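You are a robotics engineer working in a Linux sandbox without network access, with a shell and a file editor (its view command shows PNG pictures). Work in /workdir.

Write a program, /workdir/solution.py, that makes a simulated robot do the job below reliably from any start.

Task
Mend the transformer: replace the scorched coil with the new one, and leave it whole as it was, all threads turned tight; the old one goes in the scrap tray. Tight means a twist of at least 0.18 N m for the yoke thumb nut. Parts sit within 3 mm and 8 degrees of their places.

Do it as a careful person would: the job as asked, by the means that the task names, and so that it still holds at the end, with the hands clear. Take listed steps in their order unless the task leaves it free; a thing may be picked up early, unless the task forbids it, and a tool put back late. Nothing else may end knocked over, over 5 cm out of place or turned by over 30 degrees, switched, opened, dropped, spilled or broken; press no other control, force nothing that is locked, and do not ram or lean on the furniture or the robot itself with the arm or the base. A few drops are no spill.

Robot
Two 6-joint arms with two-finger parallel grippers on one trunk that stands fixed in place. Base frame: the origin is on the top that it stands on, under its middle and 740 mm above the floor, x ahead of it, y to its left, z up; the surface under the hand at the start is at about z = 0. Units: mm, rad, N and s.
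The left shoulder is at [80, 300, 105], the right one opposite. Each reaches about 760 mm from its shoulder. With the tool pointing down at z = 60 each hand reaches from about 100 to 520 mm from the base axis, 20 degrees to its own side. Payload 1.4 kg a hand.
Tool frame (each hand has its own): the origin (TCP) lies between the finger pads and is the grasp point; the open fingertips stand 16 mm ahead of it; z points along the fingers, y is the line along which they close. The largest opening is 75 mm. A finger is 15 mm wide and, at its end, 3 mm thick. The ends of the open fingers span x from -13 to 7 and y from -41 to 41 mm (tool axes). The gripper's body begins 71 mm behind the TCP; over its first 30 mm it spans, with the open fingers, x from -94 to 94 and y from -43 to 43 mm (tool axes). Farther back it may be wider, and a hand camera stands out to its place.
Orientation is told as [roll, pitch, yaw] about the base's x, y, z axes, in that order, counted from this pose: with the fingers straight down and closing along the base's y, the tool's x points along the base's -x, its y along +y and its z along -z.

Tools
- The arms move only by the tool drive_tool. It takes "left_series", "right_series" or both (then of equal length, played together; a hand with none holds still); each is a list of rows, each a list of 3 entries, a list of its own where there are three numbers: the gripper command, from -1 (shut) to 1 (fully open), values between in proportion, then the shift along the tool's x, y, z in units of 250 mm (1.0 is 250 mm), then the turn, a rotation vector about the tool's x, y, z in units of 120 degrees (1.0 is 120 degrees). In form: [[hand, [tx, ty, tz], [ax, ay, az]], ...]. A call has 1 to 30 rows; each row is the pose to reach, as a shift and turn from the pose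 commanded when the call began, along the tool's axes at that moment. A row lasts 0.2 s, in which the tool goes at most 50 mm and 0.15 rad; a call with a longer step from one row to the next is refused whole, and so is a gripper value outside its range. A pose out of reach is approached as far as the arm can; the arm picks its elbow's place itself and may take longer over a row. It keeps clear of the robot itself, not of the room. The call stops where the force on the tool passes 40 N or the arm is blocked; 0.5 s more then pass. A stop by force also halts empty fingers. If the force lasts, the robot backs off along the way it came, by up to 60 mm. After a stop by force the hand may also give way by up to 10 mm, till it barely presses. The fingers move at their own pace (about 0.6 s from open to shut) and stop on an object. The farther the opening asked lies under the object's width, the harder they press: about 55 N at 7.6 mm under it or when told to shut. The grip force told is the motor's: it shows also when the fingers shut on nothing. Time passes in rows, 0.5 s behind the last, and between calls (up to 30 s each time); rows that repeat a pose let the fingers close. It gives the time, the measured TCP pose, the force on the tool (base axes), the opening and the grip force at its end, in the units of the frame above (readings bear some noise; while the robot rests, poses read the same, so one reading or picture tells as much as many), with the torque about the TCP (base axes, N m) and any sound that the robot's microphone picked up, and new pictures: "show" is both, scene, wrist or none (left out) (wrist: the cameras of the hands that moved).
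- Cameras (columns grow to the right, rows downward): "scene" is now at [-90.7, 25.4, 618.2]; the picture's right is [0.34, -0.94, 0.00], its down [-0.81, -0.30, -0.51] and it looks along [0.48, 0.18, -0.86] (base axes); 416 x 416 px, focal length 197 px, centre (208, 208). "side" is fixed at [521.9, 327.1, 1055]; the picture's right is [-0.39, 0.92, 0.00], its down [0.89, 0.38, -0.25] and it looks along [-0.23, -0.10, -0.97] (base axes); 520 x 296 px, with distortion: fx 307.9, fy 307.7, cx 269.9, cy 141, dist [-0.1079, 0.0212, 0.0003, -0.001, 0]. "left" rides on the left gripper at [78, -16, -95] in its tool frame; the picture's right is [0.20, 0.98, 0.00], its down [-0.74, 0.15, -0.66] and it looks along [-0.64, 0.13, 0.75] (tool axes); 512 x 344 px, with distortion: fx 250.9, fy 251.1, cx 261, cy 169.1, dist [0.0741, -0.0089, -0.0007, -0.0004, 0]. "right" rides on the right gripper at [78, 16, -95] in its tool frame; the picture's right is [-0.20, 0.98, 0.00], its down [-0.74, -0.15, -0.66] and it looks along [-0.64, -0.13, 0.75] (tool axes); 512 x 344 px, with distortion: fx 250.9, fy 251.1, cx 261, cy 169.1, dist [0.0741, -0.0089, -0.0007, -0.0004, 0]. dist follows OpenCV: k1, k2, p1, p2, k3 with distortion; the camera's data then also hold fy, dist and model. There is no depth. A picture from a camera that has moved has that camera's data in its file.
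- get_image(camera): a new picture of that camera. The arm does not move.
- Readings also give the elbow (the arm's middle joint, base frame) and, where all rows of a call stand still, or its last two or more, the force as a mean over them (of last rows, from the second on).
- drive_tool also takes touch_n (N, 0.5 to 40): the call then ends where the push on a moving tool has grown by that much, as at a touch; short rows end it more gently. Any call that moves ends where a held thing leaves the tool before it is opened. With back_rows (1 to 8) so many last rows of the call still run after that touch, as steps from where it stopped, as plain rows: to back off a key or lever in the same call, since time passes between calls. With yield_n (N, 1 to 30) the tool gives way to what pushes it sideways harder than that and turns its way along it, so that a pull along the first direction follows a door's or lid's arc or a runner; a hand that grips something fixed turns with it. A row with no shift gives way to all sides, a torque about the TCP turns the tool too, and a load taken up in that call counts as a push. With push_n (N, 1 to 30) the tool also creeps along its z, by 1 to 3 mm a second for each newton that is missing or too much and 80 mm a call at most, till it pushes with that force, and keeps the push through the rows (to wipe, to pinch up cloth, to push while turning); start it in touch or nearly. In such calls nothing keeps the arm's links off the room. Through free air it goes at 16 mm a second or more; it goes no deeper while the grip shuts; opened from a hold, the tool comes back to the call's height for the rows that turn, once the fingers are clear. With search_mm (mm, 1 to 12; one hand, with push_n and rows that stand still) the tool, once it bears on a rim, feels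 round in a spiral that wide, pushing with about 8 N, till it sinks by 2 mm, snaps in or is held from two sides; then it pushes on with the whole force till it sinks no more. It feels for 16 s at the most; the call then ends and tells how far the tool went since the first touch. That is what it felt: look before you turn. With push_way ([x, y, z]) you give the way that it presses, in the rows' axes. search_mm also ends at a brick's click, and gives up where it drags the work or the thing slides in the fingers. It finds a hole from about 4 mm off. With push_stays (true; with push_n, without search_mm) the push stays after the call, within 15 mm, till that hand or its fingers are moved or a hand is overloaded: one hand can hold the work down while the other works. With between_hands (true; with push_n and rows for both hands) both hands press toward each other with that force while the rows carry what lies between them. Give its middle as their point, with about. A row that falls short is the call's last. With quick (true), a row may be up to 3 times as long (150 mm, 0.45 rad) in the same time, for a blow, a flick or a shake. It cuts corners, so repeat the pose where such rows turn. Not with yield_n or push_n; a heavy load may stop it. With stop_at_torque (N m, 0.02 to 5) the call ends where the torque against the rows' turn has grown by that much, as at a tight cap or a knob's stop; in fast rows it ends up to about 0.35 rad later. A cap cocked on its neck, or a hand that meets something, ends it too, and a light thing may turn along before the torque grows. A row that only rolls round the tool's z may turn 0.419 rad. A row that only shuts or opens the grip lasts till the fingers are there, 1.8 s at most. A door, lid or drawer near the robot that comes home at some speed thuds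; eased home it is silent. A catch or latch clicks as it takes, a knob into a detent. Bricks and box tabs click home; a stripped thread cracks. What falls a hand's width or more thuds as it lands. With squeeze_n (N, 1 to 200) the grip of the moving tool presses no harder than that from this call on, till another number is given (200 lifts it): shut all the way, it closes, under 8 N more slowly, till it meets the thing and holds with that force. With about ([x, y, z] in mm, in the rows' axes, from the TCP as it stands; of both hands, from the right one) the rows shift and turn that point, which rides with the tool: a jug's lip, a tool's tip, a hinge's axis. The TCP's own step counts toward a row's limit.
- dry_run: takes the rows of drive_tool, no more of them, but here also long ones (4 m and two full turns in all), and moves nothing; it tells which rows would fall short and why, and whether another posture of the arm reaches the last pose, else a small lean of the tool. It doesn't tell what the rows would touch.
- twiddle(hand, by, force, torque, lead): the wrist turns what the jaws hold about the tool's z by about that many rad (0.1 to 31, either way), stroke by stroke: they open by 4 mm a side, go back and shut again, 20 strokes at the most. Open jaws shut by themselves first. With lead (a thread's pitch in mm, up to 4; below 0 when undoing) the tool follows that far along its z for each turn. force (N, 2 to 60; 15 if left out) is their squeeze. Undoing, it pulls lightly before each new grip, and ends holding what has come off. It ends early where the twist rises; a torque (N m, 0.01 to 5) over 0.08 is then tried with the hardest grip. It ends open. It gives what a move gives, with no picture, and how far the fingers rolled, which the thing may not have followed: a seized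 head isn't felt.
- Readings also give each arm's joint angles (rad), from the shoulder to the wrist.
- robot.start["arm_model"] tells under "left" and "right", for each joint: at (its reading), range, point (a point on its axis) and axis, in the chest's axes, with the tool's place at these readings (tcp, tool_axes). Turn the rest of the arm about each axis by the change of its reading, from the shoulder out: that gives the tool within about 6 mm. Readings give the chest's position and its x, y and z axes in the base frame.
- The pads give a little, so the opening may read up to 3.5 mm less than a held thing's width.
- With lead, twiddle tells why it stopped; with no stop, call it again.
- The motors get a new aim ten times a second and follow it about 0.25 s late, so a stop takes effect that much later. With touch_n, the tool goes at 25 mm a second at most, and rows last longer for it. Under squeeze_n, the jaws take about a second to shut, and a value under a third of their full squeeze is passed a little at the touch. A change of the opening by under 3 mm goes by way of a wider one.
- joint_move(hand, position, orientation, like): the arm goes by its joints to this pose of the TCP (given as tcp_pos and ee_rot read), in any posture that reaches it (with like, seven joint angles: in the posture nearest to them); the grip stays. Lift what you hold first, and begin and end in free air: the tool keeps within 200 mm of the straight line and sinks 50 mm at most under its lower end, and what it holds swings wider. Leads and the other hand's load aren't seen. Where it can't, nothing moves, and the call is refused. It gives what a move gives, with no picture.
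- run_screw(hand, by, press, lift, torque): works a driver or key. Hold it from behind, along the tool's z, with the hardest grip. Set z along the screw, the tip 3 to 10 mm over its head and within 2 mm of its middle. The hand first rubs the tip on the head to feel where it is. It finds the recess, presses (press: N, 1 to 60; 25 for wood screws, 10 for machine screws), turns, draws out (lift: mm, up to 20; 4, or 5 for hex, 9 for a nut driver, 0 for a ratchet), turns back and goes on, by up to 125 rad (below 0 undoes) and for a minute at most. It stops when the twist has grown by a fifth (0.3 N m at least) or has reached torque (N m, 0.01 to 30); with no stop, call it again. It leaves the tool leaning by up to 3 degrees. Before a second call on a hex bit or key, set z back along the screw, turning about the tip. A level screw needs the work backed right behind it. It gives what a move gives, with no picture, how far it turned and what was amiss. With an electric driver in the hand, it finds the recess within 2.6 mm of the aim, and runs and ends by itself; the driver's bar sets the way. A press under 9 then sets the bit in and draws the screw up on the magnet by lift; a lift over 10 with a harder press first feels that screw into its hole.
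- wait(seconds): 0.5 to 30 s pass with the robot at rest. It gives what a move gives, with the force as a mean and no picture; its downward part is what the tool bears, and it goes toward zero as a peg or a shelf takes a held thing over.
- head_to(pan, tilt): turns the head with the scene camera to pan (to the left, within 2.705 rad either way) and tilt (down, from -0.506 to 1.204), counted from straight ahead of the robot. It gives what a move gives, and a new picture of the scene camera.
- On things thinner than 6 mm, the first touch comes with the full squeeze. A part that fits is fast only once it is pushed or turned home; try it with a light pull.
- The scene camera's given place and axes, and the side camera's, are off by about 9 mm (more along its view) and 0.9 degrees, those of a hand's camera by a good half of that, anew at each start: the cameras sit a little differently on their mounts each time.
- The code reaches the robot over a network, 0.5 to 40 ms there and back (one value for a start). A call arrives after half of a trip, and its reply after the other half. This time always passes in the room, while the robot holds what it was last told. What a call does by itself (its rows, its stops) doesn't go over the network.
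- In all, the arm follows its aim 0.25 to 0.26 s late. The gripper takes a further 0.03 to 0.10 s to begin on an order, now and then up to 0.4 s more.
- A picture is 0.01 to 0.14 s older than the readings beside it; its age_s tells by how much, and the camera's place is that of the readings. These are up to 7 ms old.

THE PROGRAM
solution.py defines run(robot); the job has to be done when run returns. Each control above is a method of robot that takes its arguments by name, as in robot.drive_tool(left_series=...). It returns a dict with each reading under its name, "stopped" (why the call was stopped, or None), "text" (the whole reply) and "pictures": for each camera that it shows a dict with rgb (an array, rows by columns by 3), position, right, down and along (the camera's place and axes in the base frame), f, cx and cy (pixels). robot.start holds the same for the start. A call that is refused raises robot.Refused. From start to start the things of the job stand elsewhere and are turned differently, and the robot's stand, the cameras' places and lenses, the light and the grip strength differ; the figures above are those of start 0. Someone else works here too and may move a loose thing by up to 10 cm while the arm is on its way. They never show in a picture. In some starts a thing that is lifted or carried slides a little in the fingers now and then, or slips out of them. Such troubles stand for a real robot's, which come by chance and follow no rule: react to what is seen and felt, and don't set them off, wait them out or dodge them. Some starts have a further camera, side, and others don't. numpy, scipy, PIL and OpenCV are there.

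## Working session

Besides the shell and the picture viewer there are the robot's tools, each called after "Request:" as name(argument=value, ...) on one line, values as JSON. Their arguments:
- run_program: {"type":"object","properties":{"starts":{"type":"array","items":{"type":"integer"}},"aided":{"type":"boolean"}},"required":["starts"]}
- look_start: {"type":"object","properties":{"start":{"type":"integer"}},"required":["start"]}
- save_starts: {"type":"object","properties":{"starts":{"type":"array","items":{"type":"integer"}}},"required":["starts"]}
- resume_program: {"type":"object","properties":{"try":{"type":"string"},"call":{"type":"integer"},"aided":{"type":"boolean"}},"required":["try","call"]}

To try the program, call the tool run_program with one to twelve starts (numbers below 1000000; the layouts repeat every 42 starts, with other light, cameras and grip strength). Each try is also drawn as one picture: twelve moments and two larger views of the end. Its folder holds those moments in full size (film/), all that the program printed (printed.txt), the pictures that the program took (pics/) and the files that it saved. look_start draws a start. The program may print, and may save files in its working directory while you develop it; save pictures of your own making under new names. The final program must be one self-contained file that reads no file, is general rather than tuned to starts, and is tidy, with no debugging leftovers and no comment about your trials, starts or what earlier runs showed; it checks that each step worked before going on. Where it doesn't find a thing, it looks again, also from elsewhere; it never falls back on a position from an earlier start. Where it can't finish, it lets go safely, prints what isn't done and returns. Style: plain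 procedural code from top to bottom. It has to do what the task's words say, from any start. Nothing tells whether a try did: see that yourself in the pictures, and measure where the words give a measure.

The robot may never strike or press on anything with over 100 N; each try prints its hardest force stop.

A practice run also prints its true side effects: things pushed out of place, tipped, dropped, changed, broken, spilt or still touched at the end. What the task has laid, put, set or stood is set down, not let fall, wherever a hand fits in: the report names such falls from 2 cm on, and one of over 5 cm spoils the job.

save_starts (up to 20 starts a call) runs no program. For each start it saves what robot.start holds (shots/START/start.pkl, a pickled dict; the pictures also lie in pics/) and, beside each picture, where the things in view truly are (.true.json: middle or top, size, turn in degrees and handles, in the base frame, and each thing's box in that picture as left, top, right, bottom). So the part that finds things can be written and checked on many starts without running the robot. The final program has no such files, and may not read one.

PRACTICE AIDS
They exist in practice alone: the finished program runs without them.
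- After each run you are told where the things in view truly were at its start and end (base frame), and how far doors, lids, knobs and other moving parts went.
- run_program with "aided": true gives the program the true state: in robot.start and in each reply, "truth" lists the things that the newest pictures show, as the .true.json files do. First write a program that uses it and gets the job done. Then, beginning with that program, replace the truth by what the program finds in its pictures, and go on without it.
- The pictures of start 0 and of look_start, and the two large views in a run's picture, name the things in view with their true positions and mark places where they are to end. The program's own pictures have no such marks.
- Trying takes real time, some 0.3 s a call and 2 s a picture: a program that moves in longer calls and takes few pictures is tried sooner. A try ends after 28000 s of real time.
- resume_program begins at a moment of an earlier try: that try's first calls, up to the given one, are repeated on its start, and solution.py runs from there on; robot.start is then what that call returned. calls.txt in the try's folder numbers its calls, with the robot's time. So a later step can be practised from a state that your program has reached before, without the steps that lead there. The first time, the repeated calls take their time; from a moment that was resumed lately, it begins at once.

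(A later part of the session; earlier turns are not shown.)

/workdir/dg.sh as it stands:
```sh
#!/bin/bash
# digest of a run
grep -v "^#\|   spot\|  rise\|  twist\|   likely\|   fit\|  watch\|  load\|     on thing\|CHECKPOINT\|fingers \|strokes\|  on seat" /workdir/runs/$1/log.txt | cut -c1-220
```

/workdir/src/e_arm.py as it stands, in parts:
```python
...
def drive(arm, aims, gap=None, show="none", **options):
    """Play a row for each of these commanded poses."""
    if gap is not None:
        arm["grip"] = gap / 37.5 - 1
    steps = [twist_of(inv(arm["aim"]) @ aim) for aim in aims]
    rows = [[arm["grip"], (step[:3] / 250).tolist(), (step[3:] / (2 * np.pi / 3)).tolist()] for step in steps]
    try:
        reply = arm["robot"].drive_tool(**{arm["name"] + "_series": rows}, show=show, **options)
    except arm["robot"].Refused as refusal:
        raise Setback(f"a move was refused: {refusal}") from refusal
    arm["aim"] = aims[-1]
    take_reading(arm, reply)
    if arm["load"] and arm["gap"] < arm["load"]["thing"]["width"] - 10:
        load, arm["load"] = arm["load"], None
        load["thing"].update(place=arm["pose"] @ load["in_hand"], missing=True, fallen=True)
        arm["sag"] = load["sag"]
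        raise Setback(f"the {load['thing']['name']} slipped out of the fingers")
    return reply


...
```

```bash
cd /workdir; for s in 45 51; do echo == $s; ./dg.sh 032_start$s; done
```

```text
== 45
STEP survey ()
pick out transformer left [0.   0.05 0.58 0.6  0.64] (234.3 128.6 5.2 | yaw -125.9 lean 0.8)
pick out transformer left [0.75] (225.7 135.0 -1.0 | yaw -125.9 lean 0.5)
pick out tray left [0.   0.48 0.   0.73 0.   0.86 0.84 0.84] (462.4 214.6 -5.1 | yaw 41.4 lean 0.7)
pick out new coil left [0.   0.   0.08 0.03 0.71 0.7  0.69 0.73] (203.6 -56.9 -3.7 | yaw 40.3 lean 0.5)
STEP bring ('first nut', 'bench')
  pull 8.1
free place first nut 1.99 (217.7 363.1 0.0 | yaw -41.3 lean 0.0)
DROP first nut from (201.7 83.2 138.2 | yaw -116.8 lean 0.9)
SETBACK the first nut slipped out of the fingers
STEP bring ('first nut', 'bench')
  pull 6.9
free place first nut 2.0 (217.7 363.1 0.0 | yaw 67.8 lean 0.0)
set down first nut (217.5 363.1 -1.9 | yaw 67.8 lean 0.2) -2.0
STEP bring ('second nut', 'bench')
  pull 5.9
free place second nut 0.71 (309.4 315.0 0.0 | yaw -99.3 lean 0.0)
set down second nut (311.0 314.7 -1.9 | yaw -99.4 lean 0.1) -2.0
STEP bring ('yoke', 'bench')
grasp yoke bench 0.22 yaw 0.0 tilt 0.0
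free place yoke 2.36 (319.7 428.7 0.0 | yaw -5.2 lean 0.0)
DROP yoke from (330.5 360.7 139.9 | yaw -27.7 lean 0.1)
SETBACK the yoke slipped out of the fingers
STEP bring ('yoke', 'bench')
unravel far yoke 0.52 (324.2 281.9 13.4 | yaw -54.7 lean 1.4)
unravel near yoke 0.59 (324.0 281.9 14.7 | yaw 125.3 lean 1.2)
EXAMINED True yoke [324.01 281.86  26.75] (324.0 281.9 14.7 | yaw 125.3 lean 0.0) TRUE [([324.0, 284.0, 29.0], -55.0, 2)]
rescue yoke 0.13 lean 0.0 -> 0.0 hand (324.0 281.9 35.7 | yaw -54.7 lean 0.0) scraping 0.0
free place yoke 1.21 (366.3 422.4 0.0 | yaw 21.8 lean 0.0)
set down yoke (368.9 423.5 -0.5 | yaw 21.7 lean 0.5) -0.5
unravel far yoke 0.69 (368.3 425.8 -2.7 | yaw 22.0 lean 0.9)
unravel near yoke 0.68 (368.0 425.3 -2.6 | yaw -158.1 lean 0.8)
EXAMINED True yoke [368.05 425.34   9.43] (368.0 425.3 -2.6 | yaw -158.1 lean 0.0) TRUE [([369.0, 427.0, 12.0], 22.0, 0)]
STEP bring ('old coil', 'tray')
grasp old coil tray 0.52 yaw 0.0 tilt 0.0
DROP old coil from (204.1 98.5 73.3 | yaw -123.9 lean 0.2)
SETBACK the old coil slipped out of the fingers
STEP bring ('old coil', 'tray')
grasp old coil tray 0.49 yaw 0.0 tilt 0.0
set down old coil (449.4 214.4 1.5 | yaw 42.4 lean 0.2) 1.4
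STEP bring ('new coil', 'transformer')
grasp new coil transformer 2.31 yaw 3.14 tilt 0.0
STEP bring ('yoke', 'transformer')
grasp yoke transformer 0.02 yaw 3.14 tilt 0.0
FEEL 0
STEP bring ('first nut', 'transformer')
grasp first nut transformer 0.33 yaw -1.05 tilt 0.0
DROP first nut from (176.9 57.2 138.5 | yaw -124.2 lean 0.6)
SETBACK the first nut slipped out of the fingers
STEP bring ('first nut', 'transformer')
unravel far first nut 0.75 (218.0 96.9 102.4 | yaw -125.5 lean 1.0)
unravel near first nut 0.76 (217.7 97.2 102.5 | yaw 178.5 lean 1.3)
EXAMINED True first nut [217.71  97.23 112.51] (217.7 97.2 102.5 | yaw 178.5 lean 0.0) TRUE [([310.0, 318.0, 8.0], -31.0, 0), ([215.0, 100.0, 111.0], -37.0, 0)]
rescue first nut 0.25 lean 0.0 -> 0.0 hand (215.3 97.3 122.2 | yaw -1.5 lean 13.8) scraping 0.0
free place first nut 1.97 (222.2 350.2 0.0 | yaw -41.3 lean 0.0)
set down first nut (223.3 349.8 -1.9 | yaw -41.5 lean 0.2) -1.9
unravel far first nut 0.66 (223.2 350.8 -4.3 | yaw -67.3 lean 0.8)
SETBACK the robot is in the way of its left arm
STEP bring ('first nut', 'transformer')
unravel far first nut 0.68 (222.8 351.0 -4.4 | yaw -127.6 lean 0.2)
SETBACK the robot is in the way of its left arm
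STEP bring ('first nut', 'transformer')
unravel far first nut 0.68 (223.1 350.7 -5.5 | yaw -65.2 lean 0.3)
SETBACK the robot is in the way of its left arm
STEP bring ('first nut', 'transformer')
unravel far first nut 0.68 (222.9 350.8 -4.6 | yaw -177.5 lean 0.2)
unravel near first nut 0.68 (222.8 348.9 -2.5 | yaw 94.2 lean 0.8)
EXAMINED True first nut [222.81 348.89   7.47] (222.8 348.9 -2.5 | yaw 94.2 lean 0.0) TRUE [([310.0, 318.0, 8.0], -31.0, 0), ([222.0, 350.0, 8.0], 13.0, 0)]
grasp first nut transformer 0.24 yaw -1.57 tilt 0.0
DROP first nut from (198.6 72.3 139.6 | yaw 143.0 lean 1.5)
SETBACK the first nut slipped out of the fingers
STEP bring ('first nut', 'transformer')
unravel far first nut 0.71 (234.2 138.7 102.3 | yaw 109.3 lean 1.6)
unravel near first nut 0.75 (233.6 138.5 102.0 | yaw -168.4 lean 1.1)
EXAMINED True first nut [233.6  138.51 111.99] (233.6 138.5 102.0 | yaw -168.4 lean 0.0) TRUE [([310.0, 318.0, 8.0], -31.0, 0), ([231.0, 141.0, 111.0], 54.0, 0)]
rescue first nut 0.06 lean 0.0 -> 0.0 hand (232.8 139.4 121.9 | yaw -48.4 lean 6.9) scraping 0.0
free place first nut 1.64 (265.9 402.1 0.0 | yaw -63.6 lean 0.0)
set down first nut (264.4 399.9 1.3 | yaw -63.8 lean 0.2) 1.2
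unravel far first nut 0.71 (261.5 396.7 -5.5 | yaw 105.0 lean 0.2)
unravel near first nut 0.68 (262.7 394.1 -2.6 | yaw -0.1 lean 1.3)
EXAMINED True first nut [262.69 394.09   7.39] (262.7 394.1 -2.6 | yaw -0.1 lean 0.0) TRUE [([310.0, 318.0, 8.0], -31.0, 0), ([262.0, 396.0, 8.0], 129.0, 0)]
grasp first nut transformer 0.28 yaw 0.52 tilt 0.0
FEEL 0
FEEL 1
FEEL 2
FEEL 3
FEEL 0
FEEL 1
FEEL 2
FEEL 3
FEEL 0
FEEL 1
FEEL 2
FEEL 3
SETBACK the first nut doesn't go on
STEP bring ('first nut', 'transformer')
free place first nut 1.91 (122.4 -24.0 0.0 | yaw -109.1 lean 0.0)
set down first nut (121.2 -20.5 1.3 | yaw -109.3 lean 0.1) 1.2
grasp first nut transformer 1.37 yaw 0.52 tilt 0.0
FEEL 0
FEEL 1
FEEL 2
FEEL 3
FEEL 0
FEEL 1
FEEL 2
FEEL 3
FEEL 0
FEEL 1
FEEL 2
FEEL 3
SETBACK the first nut doesn't go on
STEP bring ('first nut', 'transformer')
free place first nut 1.86 (122.4 -24.0 0.0 | yaw -109.1 lean 0.0)
set down first nut (122.1 -19.8 0.3 | yaw -108.9 lean 0.1) 0.2
grasp first nut transformer 1.5 yaw 0.52 tilt 0.0
FEEL 0
FEEL 1
FEEL 2
FEEL 3
== 51
STEP survey ()
pick out transformer left [0.03 0.   0.63 0.54 0.59] (304.1 82.5 11.1 | yaw -158.2 lean 3.0)
pick out transformer left [0.72] (302.9 94.3 -1.4 | yaw -158.4 lean 0.8)
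pick out tray left [0.81 0.85 0.88 0.87 0.14 0.83 0.   0.  ] (436.5 297.3 -5.8 | yaw 53.0 lean 0.7)
pick out new coil left [0.   0.   0.06 0.75 0.77 0.   0.11 0.09] (136.1 -47.4 2.6 | yaw 33.6 lean 0.2)
STEP bring ('first nut', 'bench')
  pull 7.6
free place first nut 1.02 (224.3 256.2 0.0 | yaw -120.1 lean 0.0)
set down first nut (223.8 256.2 -1.9 | yaw -120.1 lean 0.2) -2.0
STEP bring ('second nut', 'bench')
  pull 7.7
free place second nut 1.16 (264.9 345.7 0.0 | yaw -120.9 lean 0.0)
DROP second nut from (354.4 247.6 150.0 | yaw -142.4 lean 0.5)
SETBACK the second nut slipped out of the fingers
STEP bring ('second nut', 'bench')
unravel far second nut 0.45 (383.2 132.1 106.9 | yaw -84.3 lean 1.0)
unravel near second nut 0.74 (383.7 131.7 107.2 | yaw -94.8 lean 0.8)
EXAMINED True second nut [383.69 131.65 117.22] (383.7 131.7 107.2 | yaw -94.8 lean 0.0) TRUE [([384.0, 123.0, 117.0], -91.0, 0), ([229.0, 248.0, 8.0], -53.0, 0)]
rescue second nut 0.44 lean 0.0 -> 0.0 hand (379.9 134.3 126.1 | yaw -34.8 lean 27.5) scraping 0.0
free place second nut 0.9 (289.6 313.7 0.0 | yaw -118.1 lean 0.0)
set down second nut (288.8 312.7 -0.6 | yaw -118.0 lean 0.2) -0.7
unravel far second nut 0.69 (292.0 313.7 -3.4 | yaw 95.6 lean 0.7)
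unravel near second nut 0.65 (290.8 312.7 -1.7 | yaw 178.4 lean 1.0)
EXAMINED True second nut [290.82 312.68   8.33] (290.8 312.7 -1.7 | yaw 178.4 lean 0.0) TRUE [([297.0, 304.0, 8.0], -84.0, 0), ([229.0, 248.0, 8.0], -53.0, 0)]
STEP bring ('yoke', 'bench')
grasp yoke bench 0.35 yaw 3.14 tilt 0.0
SETBACK the yoke slipped out of the fingers
STEP bring ('yoke', 'bench')
grasp yoke bench 0.34 yaw 3.14 tilt 0.0
free place yoke 1.73 (230.2 384.3 0.0 | yaw -153.6 lean 0.0)
DROP yoke from (310.0 143.2 139.9 | yaw -157.6 lean 1.3)
SETBACK the yoke slipped out of the fingers
STEP bring ('yoke', 'bench')
SETBACK the transformer isn't where it was
pick out transformer left [0.45 0.31 0.42] (300.8 100.3 1.6 | yaw -158.1 lean 1.0)
STEP bring ('yoke', 'bench')
SETBACK the transformer isn't where it was
pick out transformer left [0.41 0.31 0.4 ] (300.8 100.4 1.6 | yaw -158.1 lean 1.0)
STEP bring ('yoke', 'bench')
SETBACK the transformer isn't where it was
pick out transformer left [0.4  0.3  0.39] (300.3 99.7 1.7 | yaw -158.2 lean 0.9)
STEP bring ('yoke', 'bench')
SETBACK the transformer isn't where it was
pick out transformer left [0.4  0.28 0.4 ] (302.1 102.0 1.0 | yaw -158.1 lean 0.2)
STEP bring ('yoke', 'bench')
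SETBACK the transformer isn't where it was
pick out transformer left [0.42 0.31 0.41] (301.1 101.2 1.0 | yaw -158.1 lean 0.8)
STEP bring ('yoke', 'bench')
SETBACK the transformer isn't where it was
GAVE UP it went wrong again and again
```

```bash
cd /workdir && for s in 62 64; do echo == $s; ./dg.sh 032_start$s; done
```

```text
== 62
STEP survey ()
pick out transformer left [0.07 0.06 0.64 0.53 0.64] (335.5 25.1 19.8 | yaw -120.0 lean 2.6)
pick out transformer left [0.73] (306.0 28.1 -4.6 | yaw -121.6 lean 1.9)
pick out tray left [0.89 0.33 0.82 0.88 0.   0.   0.18 0.15] (449.1 247.8 -5.3 | yaw 13.9 lean 0.9)
pick out new coil left [0.   0.   0.   0.74 0.74 0.06 0.04 0.82] (114.8 87.2 1.3 | yaw 67.6 lean 0.7)
STEP bring ('first nut', 'bench')
  pull 7.4
free place first nut 1.41 (215.0 158.4 0.0 | yaw -19.6 lean 0.0)
DROP first nut from (236.8 1.1 138.9 | yaw -125.3 lean 1.3)
SETBACK the first nut slipped out of the fingers
STEP bring ('first nut', 'bench')
unravel far first nut 0.59 (213.9 0.8 21.2 | yaw 50.7 lean 91.2)
unravel near first nut 0.66 (214.0 1.2 21.9 | yaw 50.2 lean 90.1)
EXAMINED True first nut [221.53  -5.32  21.85] (214.0 1.2 21.9 | yaw -129.8 lean 90.1) TRUE [([366.0, 99.0, 111.0], -126.0, 0), ([222.0, -13.0, 22.0], -132.0, 90)]
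rescue first nut 10.39 lean 1.57 -> -1.36 hand (217.2 -1.8 30.2 | yaw -41.1 lean 33.7) scraping 4.06
free place first nut 0.47 (215.0 158.4 0.0 | yaw 164.6 lean 0.0)
set down first nut (217.4 167.7 10.8 | yaw 164.4 lean 77.7) -0.8
unravel far first nut 0.56 (220.0 167.0 11.0 | yaw -15.0 lean 89.0)
unravel near first nut 0.5 (217.9 167.2 13.3 | yaw -15.5 lean 89.6)
EXAMINED True first nut [215.34 157.49  13.34] (217.9 167.2 13.3 | yaw -15.5 lean 89.6) TRUE [([366.0, 99.0, 111.0], -126.0, 0), ([222.0, 148.0, 13.0], 163.0, 90)]
STEP bring ('second nut', 'bench')
  pull 8.6
free place second nut 1.05 (229.1 283.0 0.0 | yaw -102.1 lean 0.0)
set down second nut (229.5 283.1 -0.7 | yaw -102.4 lean 0.1) -0.8
STEP bring ('yoke', 'bench')
grasp yoke bench 0.79 yaw 0.0 tilt 0.0
free place yoke 1.66 (292.1 392.7 0.0 | yaw 21.8 lean 0.0)
DROP yoke from (315.0 326.6 138.4 | yaw -14.8 lean 0.3)
SETBACK the yoke slipped out of the fingers
STEP bring ('yoke', 'bench')
unravel far yoke 0.56 (328.2 251.8 16.1 | yaw -71.1 lean 101.0)
unravel near yoke 0.62 (326.4 251.0 15.0 | yaw -71.5 lean 91.4)
EXAMINED True yoke [314.9  247.55  14.66] (326.4 251.0 15.0 | yaw 108.5 lean 91.4) TRUE [([320.0, 236.0, 17.0], -74.0, 89)]
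rescue yoke 2.59 lean 1.6 -> 0.56 hand (314.4 248.0 29.6 | yaw -73.6 lean 2.5) scraping 0.0
free place yoke 0.51 (336.9 385.7 0.0 | yaw 17.2 lean 0.0)
SETBACK the left arm doesn't reach its goal
STEP bring ('yoke', 'bench')
free place yoke 0.51 (336.9 385.7 0.0 | yaw 17.2 lean 0.0)
SETBACK the left arm doesn't reach its goal
STEP bring ('yoke', 'bench')
free place yoke 0.51 (336.9 385.7 0.0 | yaw 17.2 lean 0.0)
SETBACK the left arm doesn't reach its goal
STEP bring ('yoke', 'bench')
free place yoke 0.51 (336.9 385.7 0.0 | yaw 17.2 lean 0.0)
SETBACK the left arm doesn't reach its goal
STEP bring ('yoke', 'bench')
free place yoke 0.51 (336.9 385.7 0.0 | yaw 17.2 lean 0.0)
SETBACK the left arm doesn't reach its goal
STEP bring ('yoke', 'bench')
free place yoke 0.52 (336.9 385.7 0.0 | yaw 17.2 lean 0.0)
SETBACK the left arm doesn't reach its goal
STEP bring ('yoke', 'bench')
free place yoke 0.52 (336.9 385.7 0.0 | yaw 17.2 lean 0.0)
SETBACK the left arm doesn't reach its goal
GAVE UP it went wrong again and again
== 64
STEP survey ()
pick out transformer left [0.61 0.66 0.62 0.48 0.09] (265.2 262.5 4.5 | yaw -80.2 lean 3.7)
pick out transformer left [0.72] (246.7 276.3 0.2 | yaw -80.3 lean 0.5)
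pick out tray left [0.92 0.87 0.   0.   0.   0.05 0.27 0.07] (185.5 590.8 -5.7 | yaw 64.6 lean 0.6)
pick out new coil left [0.01 0.   0.73 0.75 0.77 0.73 0.05 0.06] (256.0 91.7 0.4 | yaw 43.8 lean 0.9)
STEP bring ('first nut', 'bench')
  pull 9.0
free place first nut 1.22 (125.4 121.7 0.0 | yaw -154.6 lean 0.0)
DROP first nut from (237.1 205.9 143.7 | yaw -77.1 lean 0.9)
SETBACK the first nut slipped out of the fingers
STEP bring ('first nut', 'bench')
  pull 6.5
free place first nut 1.24 (125.4 121.7 0.0 | yaw -45.2 lean 0.0)
set down first nut (125.3 122.0 2.2 | yaw -45.1 lean 0.1) 2.1
STEP bring ('second nut', 'bench')
  pull 8.1
free place second nut 1.36 (149.1 445.0 0.0 | yaw -42.0 lean 0.0)
set down second nut (148.5 445.2 1.8 | yaw -41.7 lean 0.2) 1.7
STEP bring ('yoke', 'bench')
grasp yoke bench 0.61 yaw 3.14 tilt 0.0
free place yoke 2.42 (115.1 15.4 0.0 | yaw 132.4 lean 0.0)
SETBACK the yoke slipped out of the fingers
STEP bring ('yoke', 'bench')
unravel far yoke 0.47 (140.5 260.8 -1.5 | yaw 109.3 lean 1.1)
SETBACK the robot is in the way of its left arm
STEP bring ('yoke', 'bench')
unravel far yoke 0.45 (141.3 261.4 -1.0 | yaw -70.5 lean 1.5)
SETBACK the robot is in the way of its left arm
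STEP bring ('yoke', 'bench')
unravel far yoke 0.22 (387.0 272.9 5.4 | yaw -93.8 lean 39.8)
unravel near yoke 0.45 (147.3 259.6 44.8 | yaw 133.4 lean 168.8)
EXAMINED True yoke [145.31 258.43  33.03] (147.3 259.6 44.8 | yaw -46.6 lean 168.8) TRUE [([152.0, 260.0, 12.0], -71.0, 0)]
STEP bring ('old coil', 'tray')
grasp old coil tray 1.26 yaw 3.14 tilt 0.0
STEP bring ('old coil', 'tray')
grasp old coil tray 1.51 yaw 0.0 tilt 0.0
DROP old coil from (253.7 236.3 75.8 | yaw -77.8 lean 7.2)
SETBACK the old coil slipped out of the fingers
STEP bring ('old coil', 'tray')
grasp old coil tray 1.31 yaw 3.14 tilt 0.0
STEP bring ('old coil', 'tray')
grasp old coil tray 1.41 yaw 0.0 tilt 0.0
set down old coil (211.9 449.8 52.0 | yaw 36.0 lean 1.5) 50.4
SETBACK the old coil isn't where it was
STEP bring ('old coil', 'tray')
unravel far old coil 0.25 (172.2 270.9 29.7 | yaw 172.1 lean 110.3)
unravel near old coil 0.19 (182.0 295.2 7.8 | yaw 92.8 lean 11.9)
EXAMINED False old coil [211.89 449.84  73.99] (211.9 449.8 52.0 | yaw 36.0 lean 0.0) TRUE [([188.0, 295.0, 32.0], 0.0, 93)]
unravel far old coil 0.2 (174.5 312.7 24.0 | yaw 9.3 lean 68.9)
unravel near old coil 0.22 (184.6 295.7 7.6 | yaw -88.9 lean 14.2)
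EXAMINED False old coil [211.89 449.84  73.99] (211.9 449.8 52.0 | yaw 36.0 lean 0.0) TRUE [([188.0, 295.0, 32.0], 0.0, 93)]
unravel far old coil 0.0 False
EXAMINED False old coil [211.89 449.84  73.99] (211.9 449.8 52.0 | yaw 36.0 lean 0.0) TRUE [([188.0, 295.0, 32.0], 0.0, 93)]
SETBACK the old coil is nowhere to be seen
STEP bring ('old coil', 'tray')
unravel far old coil 0.17 (183.0 296.7 3.1 | yaw 93.9 lean 17.7)
unravel near old coil 0.19 (183.5 292.5 9.1 | yaw 89.4 lean 13.9)
EXAMINED False old coil [211.89 449.84  73.99] (211.9 449.8 52.0 | yaw 36.0 lean 0.0) TRUE [([188.0, 295.0, 32.0], 0.0, 93)]
unravel far old coil 0.22 (172.3 319.9 44.3 | yaw 20.9 lean 109.4)
unravel near old coil 0.21 (182.1 302.7 10.2 | yaw -176.5 lean 15.2)
EXAMINED False old coil [211.89 449.84  73.99] (211.9 449.8 52.0 | yaw 36.0 lean 0.0) TRUE [([188.0, 295.0, 32.0], 0.0, 93)]
unravel far old coil 0.0 False
EXAMINED False old coil [211.89 449.84  73.99] (211.9 449.8 52.0 | yaw 36.0 lean 0.0) TRUE [([188.0, 295.0, 32.0], 0.0, 93)]
SETBACK the old coil is nowhere to be seen
STEP bring ('old coil', 'tray')
unravel far old coil 0.13 (179.1 295.9 0.0 | yaw -85.2 lean 9.4)
unravel near old coil 0.16 (175.3 288.2 49.4 | yaw -175.7 lean 144.9)
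EXAMINED False old coil [211.89 449.84  73.99] (211.9 449.8 52.0 | yaw 36.0 lean 0.0) TRUE [([188.0, 295.0, 32.0], 0.0, 93)]
unravel far old coil 0.19 (158.0 295.7 23.3 | yaw 105.7 lean 69.2)
unravel near old coil 0.22 (183.3 302.2 7.9 | yaw 93.3 lean 15.5)
EXAMINED False old coil [211.89 449.84  73.99] (211.9 449.8 52.0 | yaw 36.0 lean 0.0) TRUE [([188.0, 295.0, 32.0], 0.0, 93)]
unravel far old coil 0.14 (237.4 182.0 31.2 | yaw -4.3 lean 106.6)
SETBACK the right arm was stopped: stopped in row 8 (right hand): the arm was blocked (forearm on something outside); the commanded pose is now the measured one
STEP bring ('old coil', 'tray')
unravel far old coil 0.18 (177.1 295.8 0.9 | yaw 176.9 lean 7.4)
unravel near old coil 0.19 (156.2 283.8 20.0 | yaw 118.8 lean 69.2)
EXAMINED False old coil [211.89 449.84  73.99] (211.9 449.8 52.0 | yaw 36.0 lean 0.0) TRUE [([188.0, 295.0, 32.0], 0.0, 93)]
unravel far old coil 0.14 (176.0 295.9 5.1 | yaw 99.0 lean 1.3)
unravel near old coil 0.19 (181.5 298.7 7.2 | yaw -178.6 lean 10.8)
EXAMINED False old coil [211.89 449.84  73.99] (211.9 449.8 52.0 | yaw 36.0 lean 0.0) TRUE [([188.0, 295.0, 32.0], 0.0, 93)]
SETBACK the right arm was stopped: stopped in row 3 (right hand): the arm was blocked (forearm on something outside); the commanded pose is now the measured one
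GAVE UP it went wrong again and again
```

```bash
cd /workdir && sed -i 's/\\|fingers \\|strokes/\\|^fingers \\|^strokes/' dg.sh; n=$(grep -n "STEP bring ('old coil', 'tray')" runs/032_start64/log.txt | head -1 | cut -d: -f1); sed -n "$n,+110p" runs/032_start64/log.txt | grep -v "likely\|  fit" | sed 's/drive_tool//; s/{.show.: .none.}//; s/ T \[[^]]*\]//' | cut -c1-250
```

```text
STEP bring ('old coil', 'tray')
grasp old coil tray 1.26 yaw 3.14 tilt 0.0
#177  left 30  t 421.8 p [332.8, 179.3, 234.5] [-0.045, 0.6, 1.946] F [2.3, -0.2, 1.5] gap 72.0 0.1 ['left hand out of reach, approached as far as the arm can: row 8 (row 8: joint 6 at its end (1 is at the shoulder); short by 13.0 mm and 0.14 rad)']
#178  left 1 {'show': 'wrist'} t 422.5 p [332.8, 179.4, 234.6] [-0.045, 0.6, 1.946] F [2.5, -0.5, 2.4] gap 72.0 0.0 []
  watch transformer 0.96 (248.4 276.9 -2.1 | yaw -78.0 lean 0.1) [-0.98 -1.03  7.25 40.68 35.33 38.01]
#179  left 20  t 423.7 p [338.1, 183.8, 245.2] [-0.028, 0.67, 1.979] F [-1.0, -1.5, -1.4] gap 72.0 0.1 ['left hand out of reach, approached as far as the arm can: row 1 (row 1: joint 6 at its end (1 is at the shoulder); short by 9.0 mm and 0.052 rad)
#180  left 1 {'show': 'wrist'} t 424.4 p [338.1, 183.8, 245.2] [-0.028, 0.67, 1.979] F [-1.0, -1.6, -1.4] gap 72.0 0.1 []
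  watch transformer 0.88 (249.1 277.1 -0.9 | yaw -77.9 lean 0.4) [-1.04 -1.37  7.14 41.21 35.49 38.71]
#181  left 25  t 426.0 p [359.6, 207.2, 300.4] [0.014, 0.906, 2.091] F [-0.9, -2.6, -3.2] gap 72.0 0.2 ['left hand out of reach, approached as far as the arm can: row 3 (row 3: joint 6 at its end (1 is at the shoulder); short by 31.0 mm and 0.122 rad
#182  left 1 {'show': 'wrist'} t 426.7 p [359.6, 207.2, 300.5] [0.014, 0.906, 2.091] F [-1.7, -1.5, -1.3] gap 72.0 0.2 []
  watch transformer 0.93 (250.6 275.3 1.7 | yaw -77.7 lean 0.3) [-1.11 -1.51  7.16 41.74 35.67 39.43]
#183  left 30  t 428.4 p [365.7, 294.4, 383.7] [0.496, 1.284, 2.703] F [-2.1, -3.4, -3.6] gap 72.0 0.0 ['left hand out of reach, approached as far as the arm can: row 4 (row 4: joint 4 at its end (1 is at the shoulder); short by 13.0 mm and 0.035 rad
#184  left 2  t 429.4 p [369.7, 288.8, 382.2] [0.464, 1.274, 2.66] F [0.3, 1.1, -0.3] gap 72.0 0.0 []
#185  left 1  t 430.5 p [369.9, 288.4, 383.4] [0.441, 1.276, 2.639] F [-0.5, 2.0, 0.6] gap 0.0 40.0 []
SETBACK the fingers have missed the old coil
#186  left 10  t 431.2 p [366.3, 298.7, 386.2] [0.513, 1.309, 2.726] F [0.1, 0.8, 2.0] gap 0.0 40.1 ['left hand out of reach, approached as far as the arm can: row 1 (row 1: joint 4 at its end (1 is at the shoulder); short by 20.0 mm and 0.07 rad)']
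#187  left 1  t 432.3 p [366.5, 299.0, 384.2] [0.529, 1.305, 2.737] F [-0.6, -1.5, -1.5] gap 45.2 0.0 []
STEP bring ('old coil', 'tray')
#188  left 28  t 438.6 p [272.9, 224.8, 185.3] [-0.118, -0.124, -0.365] F [-2.5, 0.9, -2.7] gap 45.2 0.0 []
#189  left 1 {'show': 'wrist'} t 439.3 p [272.9, 224.8, 185.4] [-0.118, -0.124, -0.365] F [-1.8, 1.3, -1.4] gap 45.2 0.0 []
  watch transformer 0.77 (245.0 277.7 1.5 | yaw -77.7 lean 0.6) [-1.21 -1.32  7.23 42.12 36.3  40.03]
  on seat old coil 0.96 [-0.2 0.1 -0.3 | 0.1 0.1 -0.2]
grasp old coil tray 1.51 yaw 0.0 tilt 0.0
#190  left 18  t 444.6 p [268.7, 219.6, 174.0] [0.021, -0.176, -1.426] F [-2.7, 0.4, -0.7] gap 72.4 0.1 []
#191  left 1 {'show': 'wrist'} t 445.3 p [268.7, 219.6, 174.0] [0.023, -0.176, -1.426] F [-1.2, -0.3, -2.3] gap 72.4 0.1 []
  watch transformer 0.99 (247.2 279.3 0.5 | yaw -77.3 lean 0.2) [-0.98 -0.94  7.27 41.3  36.42 40.04]
#192  left 9  t 448.0 p [263.4, 208.4, 121.5] [0.012, -0.169, -1.423] F [-0.3, 1.5, 0.8] gap 72.4 0.0 []
#193  left 1 {'show': 'wrist'} t 448.7 p [263.3, 208.4, 121.4] [0.012, -0.169, -1.423] F [-0.4, 0.1, 1.1] gap 72.4 0.0 []
  watch transformer 0.98 (246.6 277.5 0.8 | yaw -77.6 lean 0.3) [-0.48 -0.83  7.02 41.11 35.99 40.19]
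#194  left 7  t 451.0 p [263.4, 207.2, 84.5] [-0.003, -0.159, -1.412] F [0.5, -0.1, 1.8] gap 72.4 0.0 []
#195  left 1 {'show': 'wrist'} t 451.7 p [263.3, 207.2, 84.5] [-0.003, -0.159, -1.412] F [0.8, 0.7, 0.9] gap 72.4 0.1 []
  watch transformer 0.95 (246.4 277.4 0.8 | yaw -77.3 lean 0.2) [-0.57 -0.94  7.41 40.75 36.15 40.17]
#196  left 4  t 453.3 p [265.2, 206.6, 84.7] [-0.005, -0.152, -1.41] F [-0.5, 0.5, 0.4] gap 72.4 0.1 []
#197  left 1  t 454.8 p [268.7, 206.3, 84.7] [0.007, -0.153, -1.416] F [-0.9, -0.5, 0.7] gap 49.6 54.4 []
#198  left 3  t 455.9 p [269.8, 206.0, 107.5] [-0.007, -0.169, -1.403] F [1.4, 0.5, -3.6] gap 49.6 54.7 []
#199  left 4  t 457.2 p [268.6, 208.7, 127.4] [-0.01, -0.179, -1.402] F [-1.6, -0.1, -0.5] gap 56.4 0.0 []
DROP old coil from (253.7 236.3 75.8 | yaw -77.8 lean 7.2)
#200  left 2  t 458.1 p [268.2, 208.9, 127.5] [-0.012, -0.178, -1.401] F [-1.7, 0.0, -0.5] gap 56.4 0.1 []
#201  left 1  t 459.3 p [268.6, 209.3, 128.3] [-0.009, -0.176, -1.405] F [-0.1, -0.2, -1.0] gap 0.0 39.8 []
SETBACK the old coil slipped out of the fingers
#202  left 1  t 460.0 p [273.0, 196.0, 141.4] [-0.028, -0.264, -1.407] F [-2.4, 0.8, -2.0] gap 0.0 40.0 []
#203  left 1  t 461.1 p [273.2, 196.9, 141.6] [-0.031, -0.265, -1.405] F [0.1, -0.5, 0.5] gap 45.4 0.1 []
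#204  left 3  t 462.2 p [279.4, 192.5, 172.0] [-0.047, -0.354, -1.405] F [-1.5, -1.5, -0.1] gap 45.4 0.1 []
STEP bring ('old coil', 'tray')
#205  left 18  t 466.4 p [269.2, 224.7, 173.2] [-0.129, -0.07, -0.337] F [-2.6, 1.1, -1.4] gap 45.4 0.0 []
#206  left 1 {'show': 'wrist'} t 467.1 p [269.2, 224.7, 173.2] [-0.129, -0.071, -0.337] F [-1.2, 2.1, -1.5] gap 45.4 0.1 []
  watch transformer 0.8 (245.2 277.2 0.8 | yaw -77.5 lean 0.5) [-0.65 -0.91  7.74 40.43 36.28 39.93]
  on seat old coil 0.96 [-0.1 -0.0 -0.5 | -0.1 0.2 -0.8]
grasp old coil tray 1.31 yaw 3.14 tilt 0.0
#207  left 26  t 474.0 p [266.0, 218.4, 165.9] [0.007, 0.138, 1.728] F [-2.9, 0.9, -2.2] gap 72.6 0.0 []
#208  left 1 {'show': 'wrist'} t 474.7 p [266.0, 218.4, 165.9] [0.005, 0.138, 1.728] F [-1.8, -0.6, -1.4] gap 72.6 0.1 []
  watch transformer 0.95 (248.4 275.4 0.0 | yaw -77.5 lean 0.5) [-0.62 -0.74  7.74 39.64 36.58 39.99]
#209  left 8  t 477.3 p [260.5, 211.1, 117.4] [-0.01, 0.148, 1.729] F [2.2, 0.6, 1.2] gap 72.6 0.0 []
#210  left 1 {'show': 'wrist'} t 478.0 p [260.5, 211.1, 117.4] [-0.01, 0.148, 1.729] F [2.8, 0.9, 1.4] gap 72.6 0.1 []
  watch transformer 0.92 (247.7 275.8 0.0 | yaw -77.7 lean 0.4) [-0.71 -0.61  7.79 39.99 37.36 40.09]
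#211  left 6  t 480.2 p [257.2, 205.7, 98.4] [-0.019, 0.178, 1.716] F [-2.5, 0.5, 13.0] gap 72.2 0.1 []
#212  left 1 {'show': 'wrist'} t 480.9 p [257.2, 205.7, 98.4] [-0.019, 0.178, 1.716] F [-3.3, 0.9, 12.0] gap 72.2 0.1 []
  watch transformer 0.88 (246.8 277.5 -1.2 | yaw -77.5 lean 0.2) [-0.99 -0.35  7.76 40.1  37.98 40.5 ]
#213  left 5  t 482.8 p [257.5, 204.3, 97.5] [-0.007, 0.196, 1.717] F [-4.1, 1.3, 14.1] gap 72.0 0.1 []
#214  left 1  t 483.9 p [264.8, 203.1, 97.8] [-0.04, 0.203, 1.711] F [-2.3, 0.9, 12.5] gap 0.0 41.8 []
SETBACK the fingers have missed the old coil
#215  left 2  t 484.9 p [260.8, 189.6, 102.2] [0.011, 0.277, 1.725] F [1.3, 0.5, -0.5] gap 0.0 42.2 []
#216  left 1  t 486.0 p [246.8, 190.2, 101.6] [0.07, 0.267, 1.731] F [-2.0, 0.2, 0.4] gap 45.2 0.0 []
#217  left 8  t 488.1 p [251.1, 197.7, 166.3] [0.115, 0.342, 1.74] F [-1.3, -1.1, -1.5] gap 45.4 0.1 []
STEP bring ('old coil', 'tray')
#218  left 23  t 493.3 p [270.5, 226.5, 173.2] [-0.136, -0.061, -0.345] F [-1.6, 1.3, 0.2] gap 45.4 0.0 []
#219  left 1 {'show': 'wrist'} t 494.2 p [270.3, 226.4, 173.2] [-0.129, -0.059, -0.347] F [0.2, 0.5, -0.4] gap 45.4 0.1 []
  watch transformer 0.8 (245.6 278.1 1.2 | yaw -77.5 lean 0.5) [-0.94 -0.44  7.16 40.26 38.07 40.61]
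  on seat old coil 0.97 [0.2 0.0 -0.1 | 0.0 -0.2 1.0]
grasp old coil tray 1.41 yaw 0.0 tilt 0.0
#220  left 17  t 499.3 p [271.1, 219.3, 165.9] [-0.021, -0.15, -1.38] F [-2.5, 0.3, -0.7] gap 72.4 0.1 []
#221  left 1 {'show': 'wrist'} t 500.1 p [271.1, 219.3, 165.9] [-0.021, -0.15, -1.38] F [-1.9, -0.8, -1.4] gap 72.4 0.1 []
  watch transformer 0.99 (247.7 279.7 0.5 | yaw -77.3 lean 0.3) [-0.88 -0.22  7.2  39.42 37.97 40.54]
#222  left 8  t 502.5 p [264.6, 211.6, 113.3] [-0.019, -0.152, -1.372] F [2.0, 1.5, -0.1] gap 72.4 0.0 []
#223  left 1 {'show': 'wrist'} t 503.2 p [264.6, 211.6, 113.2] [-0.019, -0.152, -1.372] F [1.2, 0.0, 0.8] gap 72.4 0.0 []
  watch transformer 0.96 (247.3 277.9 0.6 | yaw -77.5 lean 0.4) [-0.32 -0.31  7.01 39.22 37.53 41.04]
#224  left 6  t 505.2 p [262.6, 207.5, 82.4] [-0.025, -0.153, -1.379] F [-0.1, 1.5, 1.0] gap 72.4 0.0 []
#225  left 1 {'show': 'wrist'} t 506.0 p [262.6, 207.5, 82.4] [-0.025, -0.153, -1.379] F [0.1, 1.0, 1.6] gap 72.4 0.0 []
  watch transformer 0.94 (246.8 277.2 0.4 | yaw -77.5 lean 0.5) [-0.2  -0.4   7.24 38.87 37.61 41.22]
#226  left 4  t 507.6 p [261.7, 209.4, 79.1] [-0.029, -0.143, -1.377] F [0.1, -0.8, 1.1] gap 72.4 0.0 []
#227  left 1  t 509.0 p [267.5, 209.5, 79.1] [-0.004, -0.145, -1.384] F [1.4, -1.1, 1.1] gap 50.0 55.3 []
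#228  left 12  t 512.0 p [269.6, 215.5, 134.2] [-0.032, -0.15, -1.375] F [-1.9, 0.3, -3.9] gap 50.0 55.0 []
#229  left 30  t 516.1 p [186.5, 374.1, 181.2] [-0.059, -0.162, 0.12] F [-0.3, 0.1, -1.6] gap 50.0 55.1 ['left hand out of reach, approached as far as the arm can: row 17 (row 17: joint 4 at its end (1 is at the shoulder); short by 7.0 mm and 0.07 ra
#230  left 3  t 517.3 p [186.4, 374.1, 181.2] [-0.059, -0.162, 0.12] F [0.1, -0.2, -1.1] gap 50.0 55.2 []
#231  left 1 {'show': 'wrist'} t 518.0 p [186.4, 374.1, 181.2] [-0.059, -0.162, 0.12] F [0.5, -1.3, -0.7] gap 50.0 54.7 []
  watch tray 0.86 (182.9 594.0 -2.6 | yaw 65.7 lean 1.1) [-0.45 -0.78  7.54 38.56 37.82 41.12]
  load 0.62 slid [0.5 0.9 1.0 | -0.7 4.6 1.0]
     on thing [-216.1 -65.2 139.3 | -3.5 -0.8 -57.5]
#232  left 20  t 519.2 p [184.3, 372.4, 178.8] [-0.063, -0.155, 0.12] F [1.3, 1.3, -0.8] gap 50.0 55.2 ['left hand out of reach, approached as far as the arm can: row 1 (row 1: joint 4 at its end (1 is at the shoulder); short by 27.0 mm and 0.122 rad
#233  left 30  t 520.0 p [183.6, 371.9, 179.1] [-0.061, -0.159, 0.112] F [0.8, 0.3, -1.1] gap 50.0 54.7 ['left hand out of reach, approached as far as the arm can: row 1 (row 1: joint 4 at its end (1 is at the shoulder); short by 34.0 mm and 0.122 ra
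#234  left 3  t 521.1 p [196.6, 381.6, 170.1] [-0.065, -0.162, 0.178] F [-0.5, -0.4, -0.5] gap 50.0 55.4 []
#235  left 30  t 521.9 p [180.0, 371.8, 178.5] [-0.059, -0.164, 0.11] F [-0.1, 1.7, -1.8] gap 50.0 55.2 ['left hand out of reach, approached as far as the arm can: row 1 (row 1: joint 4 at its end (1 is at the shoulder); short by 13.0 mm and 0.052 ra
#236  left 29  t 528.3 p [239.9, 466.8, 97.2] [-0.063, -0.119, 0.606] F [-2.3, -3.1, -3.9] gap 50.0 54.8 []
set down old coil (211.9 449.8 52.0 | yaw 36.0 lean 1.5) 50.4
#237  left 5  t 530.0 p [199.4, 316.2, 163.8] [-0.067, -0.132, 0.007] F [-0.2, 1.0, -3.0] gap 50.0 55.4 []
#238  left 1  t 530.9 p [198.6, 316.3, 165.7] [-0.066, -0.134, 0.01] F [0.1, -0.5, -3.2] gap 67.8 0.1 []
#239  left 9  t 531.6 p [183.4, 301.4, 175.8] [-0.065, -0.143, -0.079] F [0.1, 1.8, -1.0] gap 67.8 0.0 ['left hand out of reach, approached as far as the arm can: row 1 (row 1: joint 4 at its end (1 is at the shoulder); short by 9.0 mm and 0.035 rad)
#240  left 1 {'show': 'wrist'} t 532.4 p [183.4, 301.1, 175.9] [-0.065, -0.143, -0.079] F [0.6, 1.1, -1.3] gap 67.8 0.1 []
  watch old coil 0.07 (207.3 456.4 55.1 | yaw 36.8 lean 0.6) [-0.45 -0.78  7.54 38.56 37.82 41.12]
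SETBACK the old coil isn't where it was
#241  left 2  t 533.7 p [165.0, 284.7, 153.4] [-0.087, -0.033, -0.168] F [1.0, 1.1, 2.0] gap 67.8 0.0 []
#242  left 1  t 534.6 p [164.9, 285.1, 153.5] [-0.086, -0.031, -0.166] F [-0.8, -0.2, 1.3] gap 74.9 0.0 []
STEP bring ('old coil', 'tray')
#243  left 12  t 537.7 p [164.8, 399.4, 134.3] [0.035, 0.093, 0.647] F [-1.1, -1.1, -2.2] gap 74.9 0.0 []
#244  left 1 {'show': 'wrist'} t 538.5 p [164.8, 399.5, 134.4] [0.035, 0.093, 0.647] F [-0.6, -1.9, -1.8] gap 74.9 0.1 []
#245  left 14  t 542.1 p [219.4, 383.0, 132.0] [0.091, 0.005, 1.863] F [-0.9, -2.3, -1.5] gap 74.9 0.1 []
#246  left 1 {'show': 'wrist'} t 542.8 p [219.4, 383.0, 132.1] [0.091, 0.005, 1.863] F [-0.3, -1.6, -0.6] gap 74.9 0.0 []
#247  left 23  t 548.2 p [162.0, 460.2, 137.5] [-0.064, 0.047, -0.527] F [-0.2, -1.2, -1.9] gap 74.9 0.1 []
#248  left 1 {'show': 'wrist'} t 548.9 p [162.0, 460.2, 137.5] [-0.064, 0.047, -0.527] F [-1.3, -2.2, -2.0] gap 74.9 0.1 []
```

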